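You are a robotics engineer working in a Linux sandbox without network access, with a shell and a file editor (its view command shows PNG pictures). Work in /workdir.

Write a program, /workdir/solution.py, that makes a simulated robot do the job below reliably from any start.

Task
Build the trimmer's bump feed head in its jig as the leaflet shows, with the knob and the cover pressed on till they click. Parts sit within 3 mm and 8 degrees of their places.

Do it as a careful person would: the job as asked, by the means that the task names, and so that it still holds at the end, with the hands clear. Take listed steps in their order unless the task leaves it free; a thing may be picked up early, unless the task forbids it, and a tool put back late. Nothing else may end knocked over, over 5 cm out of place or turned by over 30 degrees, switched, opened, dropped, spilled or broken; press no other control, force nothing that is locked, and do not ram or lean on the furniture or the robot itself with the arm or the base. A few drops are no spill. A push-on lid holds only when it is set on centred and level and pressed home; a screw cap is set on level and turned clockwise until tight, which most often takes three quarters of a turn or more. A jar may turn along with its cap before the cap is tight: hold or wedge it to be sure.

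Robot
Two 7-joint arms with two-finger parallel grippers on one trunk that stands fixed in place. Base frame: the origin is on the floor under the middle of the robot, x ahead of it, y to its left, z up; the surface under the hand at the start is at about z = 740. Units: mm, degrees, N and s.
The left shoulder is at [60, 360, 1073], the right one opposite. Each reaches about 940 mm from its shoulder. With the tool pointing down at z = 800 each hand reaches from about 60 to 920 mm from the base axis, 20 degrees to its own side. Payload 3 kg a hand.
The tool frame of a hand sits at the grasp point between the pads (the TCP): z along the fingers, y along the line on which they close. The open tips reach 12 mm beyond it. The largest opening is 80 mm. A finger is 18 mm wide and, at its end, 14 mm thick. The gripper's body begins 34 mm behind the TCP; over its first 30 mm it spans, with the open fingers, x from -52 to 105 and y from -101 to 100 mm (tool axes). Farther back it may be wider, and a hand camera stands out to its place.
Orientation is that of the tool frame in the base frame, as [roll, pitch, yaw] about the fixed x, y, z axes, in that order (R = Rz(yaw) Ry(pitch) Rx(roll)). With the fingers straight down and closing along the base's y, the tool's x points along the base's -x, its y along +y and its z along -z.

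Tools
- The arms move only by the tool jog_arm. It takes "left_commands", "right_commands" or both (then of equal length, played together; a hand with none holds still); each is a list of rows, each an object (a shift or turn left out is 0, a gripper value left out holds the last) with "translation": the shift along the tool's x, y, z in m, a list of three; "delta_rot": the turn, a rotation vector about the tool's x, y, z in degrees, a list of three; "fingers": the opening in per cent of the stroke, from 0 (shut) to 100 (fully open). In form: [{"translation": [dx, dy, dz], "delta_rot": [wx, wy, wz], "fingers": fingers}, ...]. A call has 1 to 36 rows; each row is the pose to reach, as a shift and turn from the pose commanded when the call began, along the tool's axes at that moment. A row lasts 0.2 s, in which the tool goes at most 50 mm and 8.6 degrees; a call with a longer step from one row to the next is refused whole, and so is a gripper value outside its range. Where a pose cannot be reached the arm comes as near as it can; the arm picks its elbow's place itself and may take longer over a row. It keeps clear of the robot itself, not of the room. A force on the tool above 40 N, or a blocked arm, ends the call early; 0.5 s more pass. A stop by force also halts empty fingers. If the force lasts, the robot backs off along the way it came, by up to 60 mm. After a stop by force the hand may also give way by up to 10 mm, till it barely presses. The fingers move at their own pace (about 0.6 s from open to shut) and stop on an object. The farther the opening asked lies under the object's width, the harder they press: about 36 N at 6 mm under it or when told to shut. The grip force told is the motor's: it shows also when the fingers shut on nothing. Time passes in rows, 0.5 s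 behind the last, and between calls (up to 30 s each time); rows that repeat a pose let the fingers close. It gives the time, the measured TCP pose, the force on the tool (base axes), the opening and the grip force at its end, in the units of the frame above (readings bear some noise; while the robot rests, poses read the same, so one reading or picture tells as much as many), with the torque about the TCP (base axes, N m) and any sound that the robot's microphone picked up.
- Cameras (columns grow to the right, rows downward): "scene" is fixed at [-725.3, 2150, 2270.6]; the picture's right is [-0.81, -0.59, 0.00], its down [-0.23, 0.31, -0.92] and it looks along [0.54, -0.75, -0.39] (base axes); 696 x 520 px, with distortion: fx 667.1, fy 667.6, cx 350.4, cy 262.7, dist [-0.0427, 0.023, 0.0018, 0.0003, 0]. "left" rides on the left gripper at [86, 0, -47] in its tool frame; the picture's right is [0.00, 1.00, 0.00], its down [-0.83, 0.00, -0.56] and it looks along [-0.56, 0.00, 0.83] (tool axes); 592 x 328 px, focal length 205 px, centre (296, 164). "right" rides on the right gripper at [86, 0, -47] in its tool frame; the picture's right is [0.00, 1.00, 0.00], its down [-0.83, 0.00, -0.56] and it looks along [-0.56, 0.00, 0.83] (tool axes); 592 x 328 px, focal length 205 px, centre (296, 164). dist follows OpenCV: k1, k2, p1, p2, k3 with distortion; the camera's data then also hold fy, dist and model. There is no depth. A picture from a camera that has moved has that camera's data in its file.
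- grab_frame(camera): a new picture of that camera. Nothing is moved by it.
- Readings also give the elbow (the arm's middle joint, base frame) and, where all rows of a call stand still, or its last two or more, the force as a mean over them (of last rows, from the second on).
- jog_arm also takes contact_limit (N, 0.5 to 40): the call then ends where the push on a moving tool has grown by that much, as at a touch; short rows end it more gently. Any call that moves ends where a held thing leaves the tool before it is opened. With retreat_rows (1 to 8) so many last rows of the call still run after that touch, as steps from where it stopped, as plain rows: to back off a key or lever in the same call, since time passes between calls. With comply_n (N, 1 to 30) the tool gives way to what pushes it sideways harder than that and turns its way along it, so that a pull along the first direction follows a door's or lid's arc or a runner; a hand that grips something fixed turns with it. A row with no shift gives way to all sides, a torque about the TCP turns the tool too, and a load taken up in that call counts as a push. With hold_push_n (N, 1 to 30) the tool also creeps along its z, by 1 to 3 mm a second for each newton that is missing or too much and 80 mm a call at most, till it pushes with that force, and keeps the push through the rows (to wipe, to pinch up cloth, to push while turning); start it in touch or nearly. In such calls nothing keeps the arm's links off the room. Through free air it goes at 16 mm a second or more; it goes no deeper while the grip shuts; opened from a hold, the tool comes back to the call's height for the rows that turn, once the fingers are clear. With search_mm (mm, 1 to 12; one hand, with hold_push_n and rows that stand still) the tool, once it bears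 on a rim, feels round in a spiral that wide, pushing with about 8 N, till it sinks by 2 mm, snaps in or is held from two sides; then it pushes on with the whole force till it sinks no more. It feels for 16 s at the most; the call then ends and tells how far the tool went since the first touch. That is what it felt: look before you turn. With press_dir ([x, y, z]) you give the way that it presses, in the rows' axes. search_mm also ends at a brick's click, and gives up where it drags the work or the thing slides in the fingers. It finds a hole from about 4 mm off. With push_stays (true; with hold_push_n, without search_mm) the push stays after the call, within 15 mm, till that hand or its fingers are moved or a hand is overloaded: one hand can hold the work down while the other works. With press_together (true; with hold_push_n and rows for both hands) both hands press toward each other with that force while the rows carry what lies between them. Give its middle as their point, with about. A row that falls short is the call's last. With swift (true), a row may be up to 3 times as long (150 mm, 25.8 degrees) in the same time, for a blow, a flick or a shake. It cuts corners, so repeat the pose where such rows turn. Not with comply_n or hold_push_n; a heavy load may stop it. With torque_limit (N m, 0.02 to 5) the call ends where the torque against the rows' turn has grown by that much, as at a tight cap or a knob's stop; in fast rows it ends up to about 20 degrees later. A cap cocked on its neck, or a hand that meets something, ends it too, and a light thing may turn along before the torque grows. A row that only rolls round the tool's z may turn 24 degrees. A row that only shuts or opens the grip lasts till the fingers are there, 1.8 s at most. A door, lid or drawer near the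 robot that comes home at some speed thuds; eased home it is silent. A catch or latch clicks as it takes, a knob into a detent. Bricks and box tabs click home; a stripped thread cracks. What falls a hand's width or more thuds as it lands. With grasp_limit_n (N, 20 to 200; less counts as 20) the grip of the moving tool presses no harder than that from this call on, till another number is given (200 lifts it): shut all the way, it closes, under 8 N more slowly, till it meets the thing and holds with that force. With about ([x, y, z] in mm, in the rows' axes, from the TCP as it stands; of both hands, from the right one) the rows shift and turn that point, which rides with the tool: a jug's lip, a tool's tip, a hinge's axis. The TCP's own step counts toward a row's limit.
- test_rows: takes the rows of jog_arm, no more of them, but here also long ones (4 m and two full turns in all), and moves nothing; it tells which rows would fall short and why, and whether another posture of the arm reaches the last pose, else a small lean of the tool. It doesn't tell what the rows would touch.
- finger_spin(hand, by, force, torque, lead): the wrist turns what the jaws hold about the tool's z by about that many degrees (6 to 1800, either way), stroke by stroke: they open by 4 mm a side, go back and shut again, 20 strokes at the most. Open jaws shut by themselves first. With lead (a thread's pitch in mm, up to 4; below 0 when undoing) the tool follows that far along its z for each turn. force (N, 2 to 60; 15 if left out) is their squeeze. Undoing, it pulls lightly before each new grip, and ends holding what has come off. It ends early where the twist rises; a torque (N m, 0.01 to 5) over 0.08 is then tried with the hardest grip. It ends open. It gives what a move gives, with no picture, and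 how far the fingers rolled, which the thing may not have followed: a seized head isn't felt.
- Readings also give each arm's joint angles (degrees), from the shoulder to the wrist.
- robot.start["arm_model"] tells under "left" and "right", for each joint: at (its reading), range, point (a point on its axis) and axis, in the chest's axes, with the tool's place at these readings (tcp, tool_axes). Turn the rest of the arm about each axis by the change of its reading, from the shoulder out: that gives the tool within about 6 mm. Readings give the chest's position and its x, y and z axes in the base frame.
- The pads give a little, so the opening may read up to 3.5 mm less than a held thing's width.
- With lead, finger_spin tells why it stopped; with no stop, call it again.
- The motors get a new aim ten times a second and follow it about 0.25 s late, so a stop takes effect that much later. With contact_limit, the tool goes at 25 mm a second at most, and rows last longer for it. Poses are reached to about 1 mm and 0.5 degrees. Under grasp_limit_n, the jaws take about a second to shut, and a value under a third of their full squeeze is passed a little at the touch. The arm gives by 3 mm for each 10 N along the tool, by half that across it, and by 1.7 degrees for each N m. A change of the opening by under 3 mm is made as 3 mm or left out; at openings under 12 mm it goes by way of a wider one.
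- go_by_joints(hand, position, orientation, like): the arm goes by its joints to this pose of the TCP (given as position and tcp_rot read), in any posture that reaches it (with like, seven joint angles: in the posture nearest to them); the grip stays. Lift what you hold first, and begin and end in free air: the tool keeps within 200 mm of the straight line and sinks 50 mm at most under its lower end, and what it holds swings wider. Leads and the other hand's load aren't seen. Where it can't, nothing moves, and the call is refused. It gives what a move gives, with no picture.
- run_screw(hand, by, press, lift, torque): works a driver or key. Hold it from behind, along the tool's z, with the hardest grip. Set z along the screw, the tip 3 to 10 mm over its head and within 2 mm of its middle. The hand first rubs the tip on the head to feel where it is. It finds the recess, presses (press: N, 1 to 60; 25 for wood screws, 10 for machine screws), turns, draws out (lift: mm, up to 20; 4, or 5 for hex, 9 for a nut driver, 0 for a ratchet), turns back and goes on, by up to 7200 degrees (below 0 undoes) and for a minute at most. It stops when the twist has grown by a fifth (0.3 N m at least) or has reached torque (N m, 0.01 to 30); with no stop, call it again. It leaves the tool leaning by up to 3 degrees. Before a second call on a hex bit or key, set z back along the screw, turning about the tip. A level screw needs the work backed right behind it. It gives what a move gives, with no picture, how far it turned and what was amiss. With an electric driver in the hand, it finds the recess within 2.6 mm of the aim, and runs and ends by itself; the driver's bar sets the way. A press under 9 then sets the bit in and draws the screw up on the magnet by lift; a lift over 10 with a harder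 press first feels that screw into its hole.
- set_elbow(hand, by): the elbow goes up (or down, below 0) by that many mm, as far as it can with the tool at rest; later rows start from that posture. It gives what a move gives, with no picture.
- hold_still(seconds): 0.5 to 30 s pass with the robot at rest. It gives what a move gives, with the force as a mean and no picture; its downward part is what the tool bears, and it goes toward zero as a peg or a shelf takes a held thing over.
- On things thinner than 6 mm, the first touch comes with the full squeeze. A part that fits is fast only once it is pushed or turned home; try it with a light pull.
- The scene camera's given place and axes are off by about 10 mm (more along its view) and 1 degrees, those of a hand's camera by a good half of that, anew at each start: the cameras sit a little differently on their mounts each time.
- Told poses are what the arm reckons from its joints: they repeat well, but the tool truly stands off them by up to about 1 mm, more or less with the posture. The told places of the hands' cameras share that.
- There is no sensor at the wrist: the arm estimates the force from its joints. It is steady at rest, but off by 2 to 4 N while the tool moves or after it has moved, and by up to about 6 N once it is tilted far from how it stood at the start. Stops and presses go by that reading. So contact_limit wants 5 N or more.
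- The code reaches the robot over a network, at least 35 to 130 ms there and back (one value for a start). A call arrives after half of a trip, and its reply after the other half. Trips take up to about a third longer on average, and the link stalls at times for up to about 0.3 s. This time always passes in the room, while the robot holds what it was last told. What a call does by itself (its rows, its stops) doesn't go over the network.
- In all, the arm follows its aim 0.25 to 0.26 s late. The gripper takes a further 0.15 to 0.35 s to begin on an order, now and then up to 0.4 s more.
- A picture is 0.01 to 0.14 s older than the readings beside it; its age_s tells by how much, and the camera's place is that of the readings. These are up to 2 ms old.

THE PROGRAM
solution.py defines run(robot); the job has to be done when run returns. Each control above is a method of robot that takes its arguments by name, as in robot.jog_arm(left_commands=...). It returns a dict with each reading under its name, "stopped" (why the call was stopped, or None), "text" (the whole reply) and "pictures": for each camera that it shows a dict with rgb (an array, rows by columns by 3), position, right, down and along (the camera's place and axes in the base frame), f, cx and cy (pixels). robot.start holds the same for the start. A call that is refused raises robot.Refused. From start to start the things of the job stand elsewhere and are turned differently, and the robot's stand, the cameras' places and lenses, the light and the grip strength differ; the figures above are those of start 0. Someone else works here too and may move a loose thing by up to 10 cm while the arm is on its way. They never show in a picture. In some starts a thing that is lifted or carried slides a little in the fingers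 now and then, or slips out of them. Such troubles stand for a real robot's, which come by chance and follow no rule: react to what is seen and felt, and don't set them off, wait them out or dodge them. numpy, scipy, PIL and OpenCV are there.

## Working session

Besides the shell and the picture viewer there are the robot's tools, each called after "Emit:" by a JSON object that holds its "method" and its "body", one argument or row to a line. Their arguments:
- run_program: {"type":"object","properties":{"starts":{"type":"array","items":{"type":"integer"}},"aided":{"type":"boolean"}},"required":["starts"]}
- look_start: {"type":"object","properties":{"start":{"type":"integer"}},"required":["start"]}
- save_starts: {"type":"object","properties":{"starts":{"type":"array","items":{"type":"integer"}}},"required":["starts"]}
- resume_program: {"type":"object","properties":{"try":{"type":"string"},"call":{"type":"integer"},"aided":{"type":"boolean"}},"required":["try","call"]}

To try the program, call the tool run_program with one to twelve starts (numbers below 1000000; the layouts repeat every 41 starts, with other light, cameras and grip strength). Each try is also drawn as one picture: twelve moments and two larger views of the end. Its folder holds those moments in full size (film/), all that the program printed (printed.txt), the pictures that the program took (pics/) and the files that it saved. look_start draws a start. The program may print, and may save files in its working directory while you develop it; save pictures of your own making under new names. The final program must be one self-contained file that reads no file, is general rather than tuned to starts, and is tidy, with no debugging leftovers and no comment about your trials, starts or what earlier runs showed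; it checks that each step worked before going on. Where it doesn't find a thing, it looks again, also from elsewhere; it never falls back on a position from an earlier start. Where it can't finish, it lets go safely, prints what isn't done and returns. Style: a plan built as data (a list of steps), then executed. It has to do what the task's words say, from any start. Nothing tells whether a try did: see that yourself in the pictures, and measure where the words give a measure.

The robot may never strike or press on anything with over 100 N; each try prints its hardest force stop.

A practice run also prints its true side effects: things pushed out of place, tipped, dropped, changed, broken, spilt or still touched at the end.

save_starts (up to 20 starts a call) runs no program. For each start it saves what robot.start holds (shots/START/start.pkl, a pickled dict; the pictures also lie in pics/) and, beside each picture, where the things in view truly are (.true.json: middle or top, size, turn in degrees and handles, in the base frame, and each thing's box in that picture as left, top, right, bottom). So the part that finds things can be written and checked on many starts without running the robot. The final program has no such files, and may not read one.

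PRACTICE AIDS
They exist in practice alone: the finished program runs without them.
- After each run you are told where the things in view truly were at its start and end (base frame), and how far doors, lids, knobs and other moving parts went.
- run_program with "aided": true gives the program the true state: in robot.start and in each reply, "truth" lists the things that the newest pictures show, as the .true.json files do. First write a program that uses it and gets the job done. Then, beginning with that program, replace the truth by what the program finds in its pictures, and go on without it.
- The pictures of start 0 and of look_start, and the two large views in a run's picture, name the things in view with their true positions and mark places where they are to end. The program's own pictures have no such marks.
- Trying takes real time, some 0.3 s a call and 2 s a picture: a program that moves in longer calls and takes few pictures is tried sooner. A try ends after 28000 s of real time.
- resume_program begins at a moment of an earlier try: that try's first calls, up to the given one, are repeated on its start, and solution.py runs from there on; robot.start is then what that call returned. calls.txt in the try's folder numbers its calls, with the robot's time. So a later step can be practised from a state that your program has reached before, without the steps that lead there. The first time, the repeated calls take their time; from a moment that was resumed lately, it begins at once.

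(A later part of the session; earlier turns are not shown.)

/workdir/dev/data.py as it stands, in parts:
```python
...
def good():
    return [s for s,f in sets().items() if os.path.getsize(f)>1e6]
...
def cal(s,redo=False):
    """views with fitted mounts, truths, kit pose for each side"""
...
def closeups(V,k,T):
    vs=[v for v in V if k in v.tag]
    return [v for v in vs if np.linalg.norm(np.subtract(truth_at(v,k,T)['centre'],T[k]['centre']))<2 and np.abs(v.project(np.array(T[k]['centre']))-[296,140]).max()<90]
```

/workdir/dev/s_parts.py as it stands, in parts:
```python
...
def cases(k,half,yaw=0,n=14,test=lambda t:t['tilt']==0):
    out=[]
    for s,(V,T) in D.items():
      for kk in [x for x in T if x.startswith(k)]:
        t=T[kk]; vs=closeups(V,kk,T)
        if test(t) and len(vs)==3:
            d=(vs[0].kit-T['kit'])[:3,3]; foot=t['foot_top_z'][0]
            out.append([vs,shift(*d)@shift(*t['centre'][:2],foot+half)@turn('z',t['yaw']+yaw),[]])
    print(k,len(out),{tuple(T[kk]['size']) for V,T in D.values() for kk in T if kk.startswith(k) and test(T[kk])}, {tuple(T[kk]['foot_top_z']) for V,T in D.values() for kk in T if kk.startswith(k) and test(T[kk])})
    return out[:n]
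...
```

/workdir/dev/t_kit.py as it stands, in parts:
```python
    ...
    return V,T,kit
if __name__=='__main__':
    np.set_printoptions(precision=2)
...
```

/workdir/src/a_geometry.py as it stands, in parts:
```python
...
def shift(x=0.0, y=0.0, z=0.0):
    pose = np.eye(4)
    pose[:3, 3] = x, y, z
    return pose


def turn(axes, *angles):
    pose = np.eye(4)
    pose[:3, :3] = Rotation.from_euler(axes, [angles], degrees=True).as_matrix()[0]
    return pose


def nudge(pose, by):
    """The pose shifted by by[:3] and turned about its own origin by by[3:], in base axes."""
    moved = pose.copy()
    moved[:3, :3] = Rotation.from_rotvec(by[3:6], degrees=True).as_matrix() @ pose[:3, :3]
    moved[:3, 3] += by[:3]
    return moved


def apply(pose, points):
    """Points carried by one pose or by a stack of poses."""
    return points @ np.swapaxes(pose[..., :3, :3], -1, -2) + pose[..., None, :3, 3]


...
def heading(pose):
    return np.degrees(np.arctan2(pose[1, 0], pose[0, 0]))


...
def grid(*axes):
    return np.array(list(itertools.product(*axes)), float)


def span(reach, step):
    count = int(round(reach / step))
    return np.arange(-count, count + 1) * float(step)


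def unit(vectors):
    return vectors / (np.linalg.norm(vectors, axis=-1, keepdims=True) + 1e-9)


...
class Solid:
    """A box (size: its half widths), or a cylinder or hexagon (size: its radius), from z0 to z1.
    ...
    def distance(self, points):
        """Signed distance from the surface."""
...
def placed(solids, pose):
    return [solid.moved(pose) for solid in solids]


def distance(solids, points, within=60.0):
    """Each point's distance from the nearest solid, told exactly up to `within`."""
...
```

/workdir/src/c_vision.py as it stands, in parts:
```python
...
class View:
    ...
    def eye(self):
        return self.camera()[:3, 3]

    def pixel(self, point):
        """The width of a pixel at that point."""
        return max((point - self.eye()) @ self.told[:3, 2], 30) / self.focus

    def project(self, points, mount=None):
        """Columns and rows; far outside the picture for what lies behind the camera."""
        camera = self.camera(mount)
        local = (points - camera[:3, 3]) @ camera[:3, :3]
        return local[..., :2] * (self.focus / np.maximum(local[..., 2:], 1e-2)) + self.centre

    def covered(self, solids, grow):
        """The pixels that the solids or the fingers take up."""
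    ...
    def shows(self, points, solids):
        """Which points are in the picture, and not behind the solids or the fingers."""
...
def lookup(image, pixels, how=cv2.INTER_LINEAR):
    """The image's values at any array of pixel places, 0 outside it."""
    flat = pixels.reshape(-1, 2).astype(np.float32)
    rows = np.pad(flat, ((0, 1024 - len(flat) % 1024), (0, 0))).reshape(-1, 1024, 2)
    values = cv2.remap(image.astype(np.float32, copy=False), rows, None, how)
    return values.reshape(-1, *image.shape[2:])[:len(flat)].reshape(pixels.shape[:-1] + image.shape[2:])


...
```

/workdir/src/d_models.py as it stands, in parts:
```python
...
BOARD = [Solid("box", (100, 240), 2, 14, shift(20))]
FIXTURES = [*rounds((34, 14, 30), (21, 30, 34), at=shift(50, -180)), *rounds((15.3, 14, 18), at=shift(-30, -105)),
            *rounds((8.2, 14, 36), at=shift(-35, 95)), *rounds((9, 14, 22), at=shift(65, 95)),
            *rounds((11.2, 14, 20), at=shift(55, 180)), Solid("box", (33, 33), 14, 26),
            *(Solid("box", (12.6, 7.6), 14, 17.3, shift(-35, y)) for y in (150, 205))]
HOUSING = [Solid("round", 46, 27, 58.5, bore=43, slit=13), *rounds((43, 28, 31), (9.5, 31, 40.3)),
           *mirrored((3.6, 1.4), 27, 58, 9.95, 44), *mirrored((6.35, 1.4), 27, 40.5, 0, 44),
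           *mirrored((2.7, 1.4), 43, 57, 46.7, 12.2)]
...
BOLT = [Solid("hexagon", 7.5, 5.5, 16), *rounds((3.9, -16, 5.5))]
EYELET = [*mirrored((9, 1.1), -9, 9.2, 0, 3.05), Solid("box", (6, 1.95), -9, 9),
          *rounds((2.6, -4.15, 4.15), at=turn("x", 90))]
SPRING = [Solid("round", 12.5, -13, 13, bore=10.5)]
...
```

View /workdir/pics/a.png

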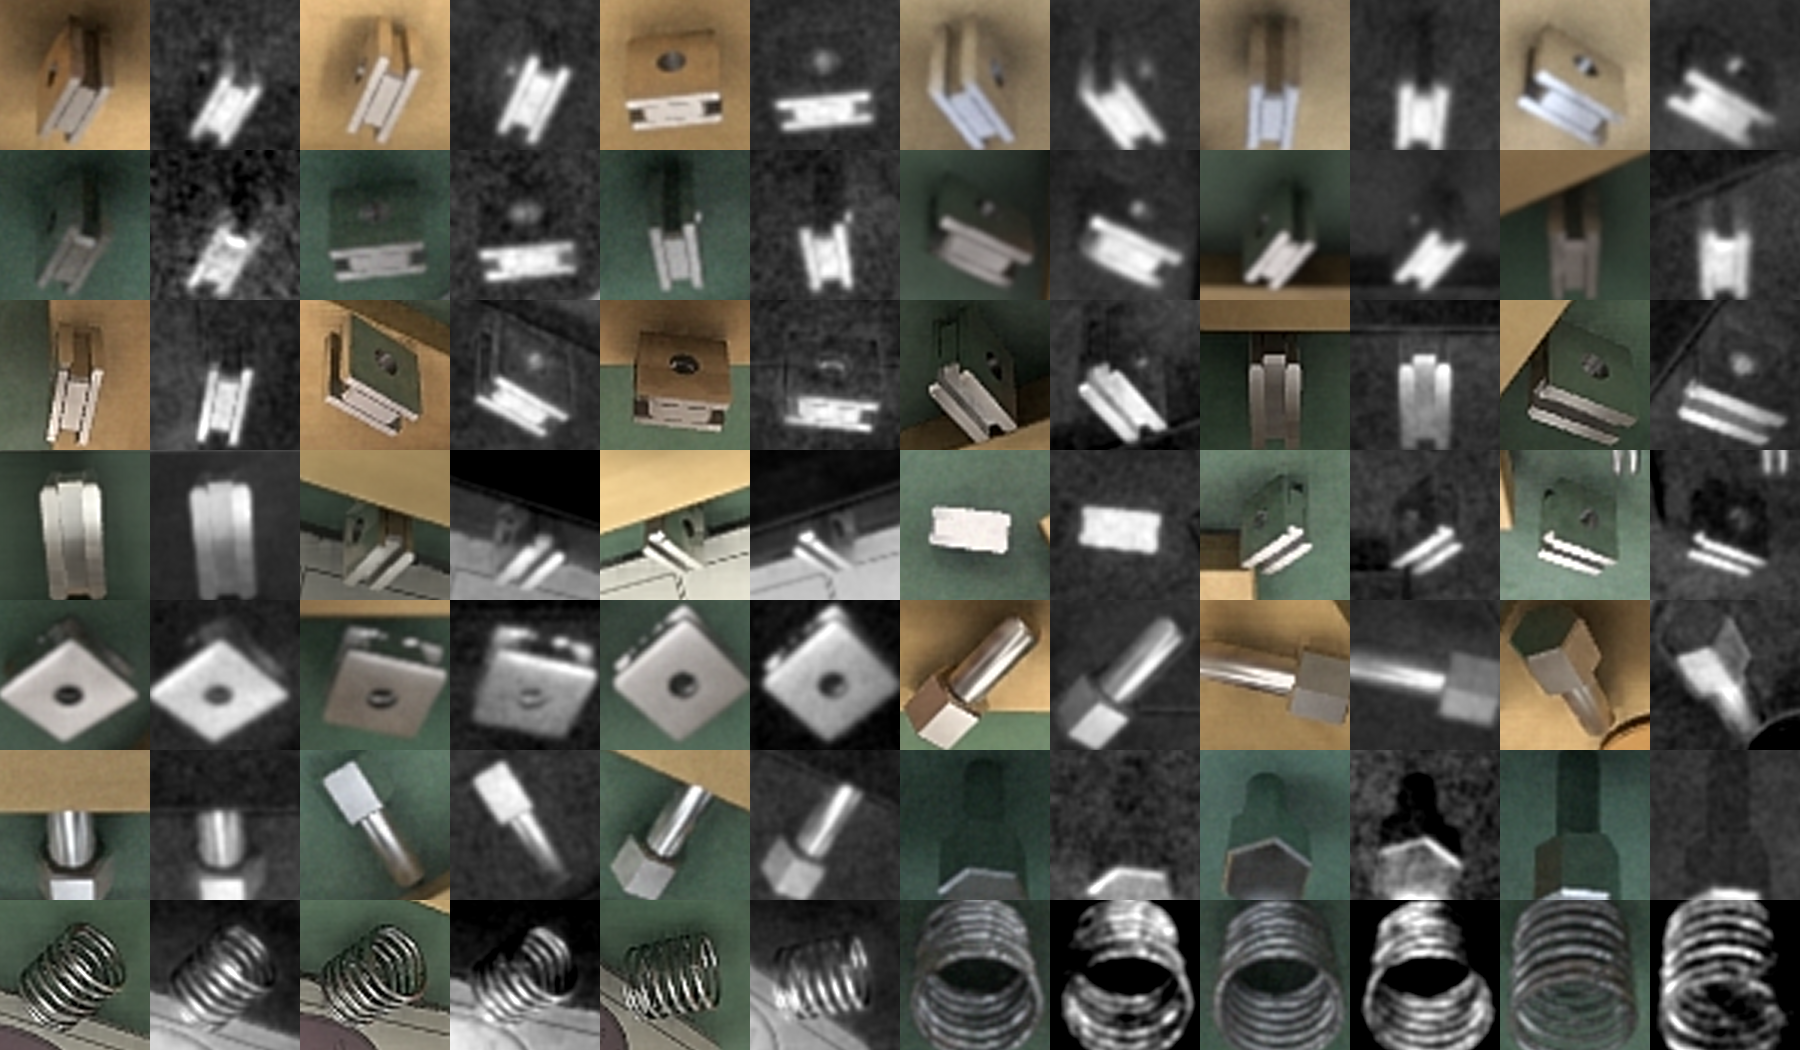

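```bash
cd /workdir; cat > src/e_metal.py <<'EOF'
from d_models import *  # DEV
from scipy.optimize import minimize  # DEV


# ---------------------------------------------------------------- bright metal

# Neither the green top nor wood, in light or shade, has any of this mix of red, green and blue; grey has.
FOREIGN = np.float32([0.18, -0.71, 0.67])


def skin(solids, step):
    """Points all over the surface, and the normal at each, as long as the area that it stands for."""
    reach = np.max([np.abs(solid.pose[:3, :3]) @ solid.extent + np.abs(solid.pose[:3, 3]) for solid in solids], 0)
    points = grid(*(span(size + step, step) for size in reach))
    depth = distance(solids, points)
    points, depth = points[(depth <= 0) & (depth > -step)], depth[(depth <= 0) & (depth > -step)]
    normals = unit(np.stack([distance(solids, points + axis) - depth for axis in 1e-3 * np.eye(3)], 1)
                   - np.stack([distance(solids, points - axis) - depth for axis in 1e-3 * np.eye(3)], 1))
    return points - depth[:, None] * normals, normals * step ** 2


class Gleam:
    """The shine round one spot of a view. Bright metal shows where it mirrors the room, not the table."""

    def __init__(self, view, spot, others):
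        self.view, self.others, self.scale = view, others, view.pixel(spot)
        window = np.zeros(view.rgb.shape[:2], np.uint8)
        ball = view.project(spot + 25 * unit(grid(*[(-1, -0.4, 0.4, 1)] * 3)))
        cv2.fillConvexPoly(window, cv2.convexHull(np.clip(ball, -4000, 4000).astype(np.int32)), 1)
        self.window = (window * ~view.covered(others, 2)).astype(np.float32)
        shine = view.rgb @ FOREIGN
        known = cv2.GaussianBlur(shine, (0, 0), 1.0)[self.window > 0]
        self.shine = (shine - (np.percentile(known, 35) if len(known) else 0)) * self.window
        self.images = {}

    def image(self, blur):
        if blur not in self.images:
            smooth = cv2.GaussianBlur(self.shine, (0, 0), max(blur / self.scale, 0.6))
            self.images[blur] = cv2.GaussianBlur(smooth, (0, 0), max(blur / self.scale, 0.6)) / (np.linalg.norm(smooth) + 20)
        return self.images[blur]

    def template(self, part, pose, hiding):
        """The part's points that shine in this view, a weight for each, and the share that the window shows."""
        points, normals = apply(pose, part.skin[0]), part.skin[1] @ pose[:3, :3].T
        to_eye, sizes = unit(self.view.eye() - points), np.linalg.norm(normals, axis=1)
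        areas = (to_eye * normals).sum(1)
        weights = areas * np.clip(3 * (2 * areas * normals[:, 2] / (sizes ** 2 + 1e-9) - to_eye[:, 2]) + 0.5, 0, 1)
        if part.wire:
            weights = 0.3 * sizes
        lit = np.flatnonzero(weights > 0)
        lit = lit[self.view.shows(points[lit], [] if part.wire else placed(part.model, pose))]
        whole = weights[lit].sum() + 1e-6
        lit = lit[self.view.shows(points[lit], hiding)]
        pixels = self.view.project(points[lit])
        weights = weights[lit] * lookup(self.window, pixels) / self.scale ** 2
        if weights.sum() < 3:
            return part.skin[0][:1], np.zeros(1), 0.0
        pixels = np.round(pixels - pixels.min(0) + 10).astype(int)
        canvas = np.zeros(pixels.max(0) + 10, np.float32)
        np.add.at(canvas, tuple(pixels.T), weights)
        share = weights.sum() * self.scale ** 2 / whole
        weights = weights / np.maximum(cv2.GaussianBlur(canvas, (0, 0), 1.0)[tuple(pixels.T)], 1)
        canvas[:] = 0
        np.add.at(canvas, tuple(pixels.T), weights)
        norm = np.linalg.norm(cv2.GaussianBlur(canvas, (0, 0), max(part.blur / self.scale, 0.6)))
        return part.skin[0][lit], weights / norm, share


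def likeness(gleams, part, pose, hiding):
    """A function that tells from 0 to 1 how well the shine fits the part at poses near this one."""
    templates = [gleam.template(part, pose, hiding) for gleam in gleams]
    shares = sum(share for _, _, share in templates) + 0.1
    return lambda poses: sum(share / shares * lookup(gleam.image(part.blur), gleam.view.project(apply(poses, points))) @ weights
                             for gleam, (points, weights, share) in zip(gleams, templates))


def polish(gleams, part, pose, hiding):
    """The best pose near this one, and how well it fits."""
    for _ in range(2):
        like = likeness(gleams, part, pose, hiding)

        def moved(x):
            return nudge(pose, np.r_[x[:3], 0, 0, 5 * x[3]])

        best = minimize(lambda x: -like(moved(x)), np.zeros(4), method="Nelder-Mead",
                        options=dict(initial_simplex=np.eye(5, 4) * 0.8, xatol=0.04, fatol=1e-3))
        pose = moved(best.x)
    return float(likeness(gleams, part, pose, hiding)(pose)), pose
EOF
cat > dev/t_small.py <<'EOF'
from data import *
from e_metal import *
from types import SimpleNamespace as N
np.set_printoptions(precision=2)
bolt=N(model=BOLT,skin=skin(BOLT,0.7),wire=False,blur=0.5); eye=N(model=EYELET,skin=skin(EYELET[:3],0.5),wire=False,blur=0.4)
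spring=N(model=SPRING,skin=skin([Solid('round',12.2,-12.8,12.8,bore=11.2)],1.0),wire=True,blur=1.3)
H={'bolt up':(bolt,shift(z=16),60,20),'bolt lying':(bolt,shift(z=6)@turn('x',83),360,20),'bolt lying2':(bolt,shift(z=6.5)@turn('x',81)@turn('z',30),360,20),
   'eyelet up':(eye,shift(z=9),180,15),'eyelet side':(eye,shift(z=9)@turn('y',90),180,15),'eyelet flat':(eye,shift(z=4.15)@turn('x',90),90,22.5),
   'spring up':(spring,shift(z=13),360,360),'spring lying':(spring,shift(z=12.5)@turn('x',90),180,20)}
def label(k,t):
    k=k.rstrip('01'); h=t['foot_top_z'][1]-t['foot_top_z'][0]
    if k=='eyelet': return k+(' up' if t['tilt'] in(0,180) else ' side' if h>15 else ' flat')
    return k+(' up' if t['tilt']==0 else ' lying')
def leaflet(T):
    L=T['leaflet']; lp=shift(*L['centre'][:2],740)@turn('z',L['yaw']+90)@shift(-96.5)
    return [Solid('box',(2,212),0,299,lp@turn('y',27)@shift(1))]
def big(T,d):
    return [Solid('round',max(T[k]['size'][:2])/2+2,*T[k]['foot_top_z'],shift(*T[k]['centre'][:2])) for k in('cover','spool','knob')]
if __name__=='__main__':
  print([len(p.skin[0]) for p in (bolt,eye,spring)])
  rng=np.random.default_rng(0)
  for s in sorted(good()):
    V,T=cal(s)
    for k in ('bolt','eyelet0','eyelet1','spring'):
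        vs=closeups(V,k,T); t=T[k]
        if len(vs)<1: continue
        d=(vs[0].kit-T['kit'])[:3,3]; hiding=placed(BOARD+FIXTURES,vs[0].kit); others=placed(HOUSING,vs[0].kit)+leaflet(T)+big(T,d)
        c=np.r_[t['centre'][:2],t['foot_top_z'][0]]+d; g=c+np.r_[rng.uniform(-4,4,2),0]; res={}; t0=time.time()
        G=[Gleam(v,g+[0,0,14],others) for v in vs]; off=np.array([shift(*o) for o in grid(span(7.5,1.5),span(7.5,1.5),[0])])
        for name,(m,rest,per,step) in H.items():
            r=[]
            for a in np.arange(0,per,step):
                p=shift(*g)@turn('z',a)@rest; l=likeness(G,m,p,hiding)(off@p); r.append((l.max(),off[l.argmax()]@p))
            res[name]=polish(G,m,max(r,key=lambda x:x[0])[1],hiding)
        L=label(k,t); best=max(res,key=lambda n:res[n][0]); p=res[best][1]
        print(s,f'{L:13s}','  ' if best.startswith(L) else 'XX',np.array([r[0] for r in res.values()]),'err',(p[:3,3]-t['centre']-d).round(1),round((heading(p)-t['yaw']+45)%30-15,1),len(vs),round(time.time()-t0,1))
EOF
cd dev; python3 t_small.py | sort -k2,3 -s
```

```text
[2416, 8790, 1800]
124 bolt lying       [0.19 0.79 0.73 0.65 0.67 0.56 0.48 0.58] err [-0.5  0.2 -0.8] -0.1 3 2.6
131 bolt lying       [0.54 0.8  0.75 0.55 0.57 0.58 0.36 0.57] err [-0.1  0.1 -0.3] 4.3 3 2.5
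133 bolt lying       [0.55 0.83 0.77 0.59 0.62 0.59 0.46 0.61] err [ 0.9  0.2 -0.3] 0.1 3 2.6
148 bolt lying       [0.15 0.82 0.78 0.62 0.68 0.58 0.53 0.6 ] err [ 1.   0.3 -1.5] 4.5 3 2.5
123 bolt up          [0.82 0.19 0.23 0.69 0.61 0.13 0.48 0.48] err [0.5 0.3 0.1] 3.2 3 2.8
125 bolt up          [0.89 0.64 0.64 0.74 0.68 0.11 0.49 0.46] err [ 0.3  0.1 -0.4] -2.1 3 2.6
127 bolt up          [0.74 0.19 0.2  0.24 0.24 0.58 0.44 0.41] err [-0.4 -0.6 -0.4] -2.4 3 2.5
128 bolt up          [0.89 0.32 0.36 0.74 0.27 0.1  0.48 0.47] err [-0.1 -0.1  0.1] 0.1 3 2.4
130 bolt up          [0.82 0.21 0.27 0.26 0.27 0.28 0.56 0.53] err [ 0.2  0.5 -0.6] 0.1 3 2.6
132 bolt up          [0.83 0.37 0.25 0.23 0.65 0.32 0.42 0.44] err [ 0.4  0.2 -0.3] 1.2 3 2.6
134 bolt up          [0.8  0.28 0.29 0.67 0.23 0.56 0.5  0.49] err [ 0.1  0.  -0.4] -0.1 3 2.5
135 bolt up          [0.83 0.21 0.25 0.25 0.25 0.26 0.48 0.44] err [ 0.3 -0.1  0.2] -0.0 3 2.6
138 bolt up          [0.8  0.25 0.25 0.28 0.31 0.12 0.46 0.54] err [ 1.2 -0.2 -0.2] 2.2 3 2.5
141 bolt up          [0.85 0.35 0.38 0.22 0.24 0.15 0.47 0.47] err [-0.1  0.3 -0.3] -0.2 3 2.5
142 bolt up          [0.84 0.2  0.27 0.24 0.26 0.59 0.43 0.48] err [0.2 0.2 0.2] 0.4 3 2.4
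143 bolt up          [0.76 0.26 0.52 0.42 0.32 0.28 0.43 0.43] err [-0.3  0.1 -1.2] -1.7 3 2.6
144 bolt up          [0.8  0.33 0.27 0.29 0.28 0.   0.47 0.51] err [0.6 0.3 0. ] -1.3 3 2.6
151 bolt up          [0.85 0.2  0.25 0.23 0.22 0.13 0.44 0.46] err [0.5 0.  0.1] 0.6 3 2.5
153 bolt up          [0.84 0.37 0.23 0.27 0.26 0.57 0.37 0.44] err [0.8 0.5 0. ] 0.1 3 2.4
156 bolt up       XX [0.15 0.46 0.39 0.33 0.35 0.43 0.49 0.52] err [ 1.7  7.4 -3.7] -10.1 3 2.5
157 bolt up          [0.85 0.19 0.55 0.7  0.15 0.16 0.48 0.48] err [ 0.  -0.2  0. ] -0.3 3 2.8
161 bolt up          [0.82 0.37 0.26 0.29 0.32 0.33 0.44 0.44] err [ 0.2 -0.2 -0.1] 2.4 3 2.5
128 eyelet flat      [0.25 0.59 0.58 0.58 0.59 0.87 0.68 0.73] err [0.2 0.1 0.6] 3.5 3 2.4
133 eyelet flat      [0.42 0.56 0.59 0.51 0.56 0.86 0.67 0.73] err [-0.6  0.  -0. ] 10.0 3 2.6
134 eyelet flat   XX [0.   0.18 0.51 0.   0.21 0.16 0.37 0.34] err [ 17.4   7.3 -12.7] 4.6 1 1.0
141 eyelet flat      [0.33 0.6  0.62 0.58 0.59 0.86 0.62 0.72] err [-0.1  0.5  1.2] -4.6 3 2.4
142 eyelet flat      [0.58 0.62 0.63 0.58 0.63 0.86 0.64 0.75] err [-0.   0.5 -0.1] 1.1 3 2.4
142 eyelet flat      [0.39 0.59 0.61 0.57 0.6  0.87 0.64 0.7 ] err [-0.2  1.   0.6] -14.9 3 2.3
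143 eyelet flat      [0.22 0.57 0.59 0.61 0.61 0.83 0.63 0.68] err [-0.3 -1.2  0.3] -0.3 3 2.7
156 eyelet flat      [0.56 0.58 0.58 0.54 0.58 0.83 0.7  0.75] err [0.  1.6 1.6] -0.1 3 2.5
157 eyelet flat      [0.28 0.6  0.52 0.48 0.55 0.71 0.57 0.67] err [-0.6  0.2  0.4] -4.6 3 2.5
157 eyelet flat      [0.51 0.54 0.56 0.51 0.5  0.68 0.52 0.64] err [ 0.1  0.8 -0.6] -8.8 3 2.4
131 eyelet side      [0.68 0.56 0.53 0.7  0.78 0.62 0.51 0.58] err [-0.1  1.1 -0. ] -0.2 3 2.7
141 eyelet side   XX [0.2  0.46 0.2  0.21 0.16 0.55 0.45 0.52] err [-1.9 -1.2 -5.7] 4.0 3 2.4
153 eyelet side      [0.29 0.51 0.54 0.69 0.79 0.62 0.44 0.49] err [-0.3  0.2  0.8] 0.1 3 2.5
123 eyelet up        [0.77 0.6  0.59 0.85 0.79 0.61 0.42 0.53] err [-0.2 -0.1  0.6] 0.0 3 2.6
123 eyelet up        [0.73 0.49 0.59 0.8  0.71 0.65 0.48 0.54] err [ 0.1 -0.1  0.4] 0.1 3 2.5
124 eyelet up        [0.19 0.68 0.61 0.86 0.81 0.65 0.48 0.54] err [-0.2 -0.2  0.4] -0.1 3 2.6
124 eyelet up        [0.77 0.59 0.58 0.84 0.74 0.63 0.48 0.57] err [-0.3 -0.2 -0.4] 0.2 3 2.8
125 eyelet up        [0.77 0.62 0.62 0.86 0.82 0.64 0.51 0.54] err [ 0.1 -0.2  0.3] 0.2 3 2.5
125 eyelet up        [0.8  0.6  0.63 0.89 0.82 0.63 0.39 0.53] err [-0.   0.2  0.4] -0.2 3 2.6
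127 eyelet up        [0.78 0.63 0.65 0.86 0.8  0.66 0.48 0.55] err [ 0.3 -0.2  0.2] -0.2 3 2.5
127 eyelet up        [0.77 0.62 0.62 0.84 0.8  0.64 0.53 0.58] err [0.1 0.2 0.4] -0.3 3 2.5
128 eyelet up        [0.76 0.61 0.59 0.85 0.76 0.59 0.48 0.54] err [-0.2 -0.   0.4] 0.2 3 2.4
130 eyelet up        [0.16 0.54 0.59 0.7  0.66 0.51 0.55 0.57] err [ 0.1 -0.3 -0.5] -0.6 3 2.4
130 eyelet up        [0.38 0.52 0.5  0.75 0.7  0.57 0.51 0.52] err [ 0.2 -0.1  0.2] -0.2 3 2.7
131 eyelet up        [0.74 0.58 0.59 0.79 0.71 0.62 0.53 0.58] err [-0.1 -0.2  0.8] 0.6 3 2.6
132 eyelet up     XX [0.   0.23 0.17 0.   0.07 0.07 0.16 0.16] err [  8.2  20.2 -13. ] -4.9 1 1.0
132 eyelet up        [0.78 0.6  0.55 0.85 0.79 0.66 0.47 0.56] err [-0.1 -0.2  0.3] -0.4 3 2.6
133 eyelet up        [0.79 0.62 0.58 0.85 0.77 0.68 0.49 0.57] err [0.1 0.  0.2] 0.0 3 2.6
134 eyelet up        [0.75 0.66 0.69 0.85 0.81 0.67 0.57 0.63] err [0.  0.1 0.5] 0.4 3 2.5
135 eyelet up        [0.77 0.64 0.63 0.84 0.79 0.65 0.55 0.58] err [ 0.1 -0.1  0.5] 0.3 3 2.6
135 eyelet up        [0.14 0.52 0.56 0.79 0.74 0.58 0.44 0.52] err [-0.4  0.   0.8] -0.1 3 2.4
138 eyelet up        [0.76 0.61 0.61 0.84 0.78 0.62 0.5  0.56] err [ 0.4 -0.1  0.7] 0.1 3 2.6
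138 eyelet up        [0.28 0.64 0.6  0.81 0.78 0.64 0.47 0.54] err [ 0.1 -0.3 -0.2] 0.1 3 2.5
143 eyelet up        [0.27 0.59 0.57 0.84 0.73 0.67 0.51 0.65] err [ 0.  -0.5 -0.5] 0.3 3 2.6
144 eyelet up        [0.7  0.59 0.6  0.79 0.72 0.62 0.57 0.6 ] err [0.  0.2 1. ] -0.0 3 2.6
144 eyelet up        [0.72 0.56 0.58 0.8  0.75 0.64 0.52 0.55] err [0.1 0.4 0.4] 0.9 3 2.6
148 eyelet up        [0.32 0.55 0.64 0.81 0.76 0.65 0.47 0.58] err [-0.   0.   0.4] -0.2 3 2.5
148 eyelet up        [0.77 0.59 0.59 0.82 0.73 0.66 0.57 0.63] err [ 0.1 -0.2  0.2] -0.6 3 2.5
151 eyelet up        [0.68 0.56 0.56 0.75 0.7  0.62 0.55 0.56] err [ 0.2 -0.1  0.1] 0.0 3 2.5
151 eyelet up        [0.71 0.55 0.61 0.79 0.71 0.62 0.47 0.54] err [0.4 0.3 0.4] -0.2 3 2.6
153 eyelet up        [0.79 0.63 0.6  0.87 0.81 0.64 0.5  0.58] err [ 0.3 -0.3  0.5] -0.3 3 2.5
156 eyelet up        [0.72 0.53 0.58 0.78 0.73 0.62 0.53 0.54] err [-0.1 -0.1  0.2] -0.5 3 2.6
161 eyelet up        [0.75 0.57 0.56 0.82 0.72 0.65 0.53 0.58] err [-0.1  0.1  0.5] -0.5 3 2.3
161 eyelet up        [0.72 0.57 0.64 0.8  0.72 0.64 0.55 0.57] err [0.2 0.2 0.3] 0.5 3 2.3
123 spring lying     [0.46 0.6  0.6  0.45 0.48 0.61 0.69 0.75] err [ 1.5 -0.7  2.1] -12.6 3 2.7
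128 spring lying     [0.52 0.46 0.46 0.55 0.58 0.56 0.6  0.63] err [ 6.2 13.8 -7.1] -10.3 3 2.5
134 spring lying     [0.44 0.58 0.59 0.42 0.47 0.62 0.72 0.77] err [2.5 1.1 0.5] 10.8 3 2.3
144 spring lying     [0.49 0.58 0.58 0.5  0.52 0.62 0.62 0.71] err [ 1.9 -2.6 -1. ] -4.3 3 2.4
153 spring lying     [0.43 0.52 0.55 0.34 0.37 0.55 0.58 0.71] err [ 2.1 -0.9  0.4] 1.5 3 2.5
124 spring up        [0.35 0.45 0.45 0.36 0.38 0.53 0.84 0.81] err [ 0.4 -0.4  1. ] 3.4 3 2.5
127 spring up        [0.31 0.48 0.46 0.36 0.4  0.57 0.84 0.81] err [ 0.2 -0.4  0.9] 5.3 3 2.3
130 spring up        [0.41 0.46 0.49 0.39 0.45 0.51 0.83 0.8 ] err [ 0.4 -0.   1.2] 7.6 3 2.5
131 spring up        [0.28 0.46 0.46 0.31 0.33 0.51 0.86 0.82] err [0.2 1.1 0.2] 12.7 3 2.5
132 spring up        [0.37 0.48 0.47 0.35 0.37 0.56 0.87 0.83] err [0.4 0.6 0.9] 6.1 3 2.4
133 spring up        [0.3  0.48 0.49 0.34 0.38 0.58 0.83 0.8 ] err [0.3 0.5 0.8] -6.3 3 2.5
135 spring up        [0.39 0.47 0.48 0.37 0.4  0.55 0.87 0.84] err [ 0.6 -0.2  0.7] -8.3 3 2.4
141 spring up     XX [0.   0.12 0.28 0.12 0.12 0.13 0.26 0.24] err [ 303.9 -435.7 -215.5] 5.3 1 1.0
142 spring up        [0.35 0.41 0.42 0.37 0.4  0.42 0.83 0.75] err [-0.   0.3  1.1] 2.1 3 2.2
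148 spring up        [0.32 0.46 0.48 0.35 0.38 0.55 0.86 0.82] err [-0.3 -0.3  1.4] -14.2 3 2.6
151 spring up        [0.37 0.44 0.47 0.37 0.37 0.51 0.87 0.82] err [-0.7  0.3  0.1] -3.3 3 2.5
156 spring up        [0.36 0.5  0.49 0.36 0.4  0.56 0.84 0.82] err [-0.2 -0.   1.1] -1.8 3 2.4
157 spring up        [0.36 0.49 0.51 0.39 0.41 0.58 0.86 0.83] err [ 0.2 -0.1  0.6] 12.9 3 2.3
161 spring up        [0.25 0.46 0.46 0.31 0.35 0.56 0.86 0.81] err [0.1 0.1 0.5] 0.7 3 2.3
```

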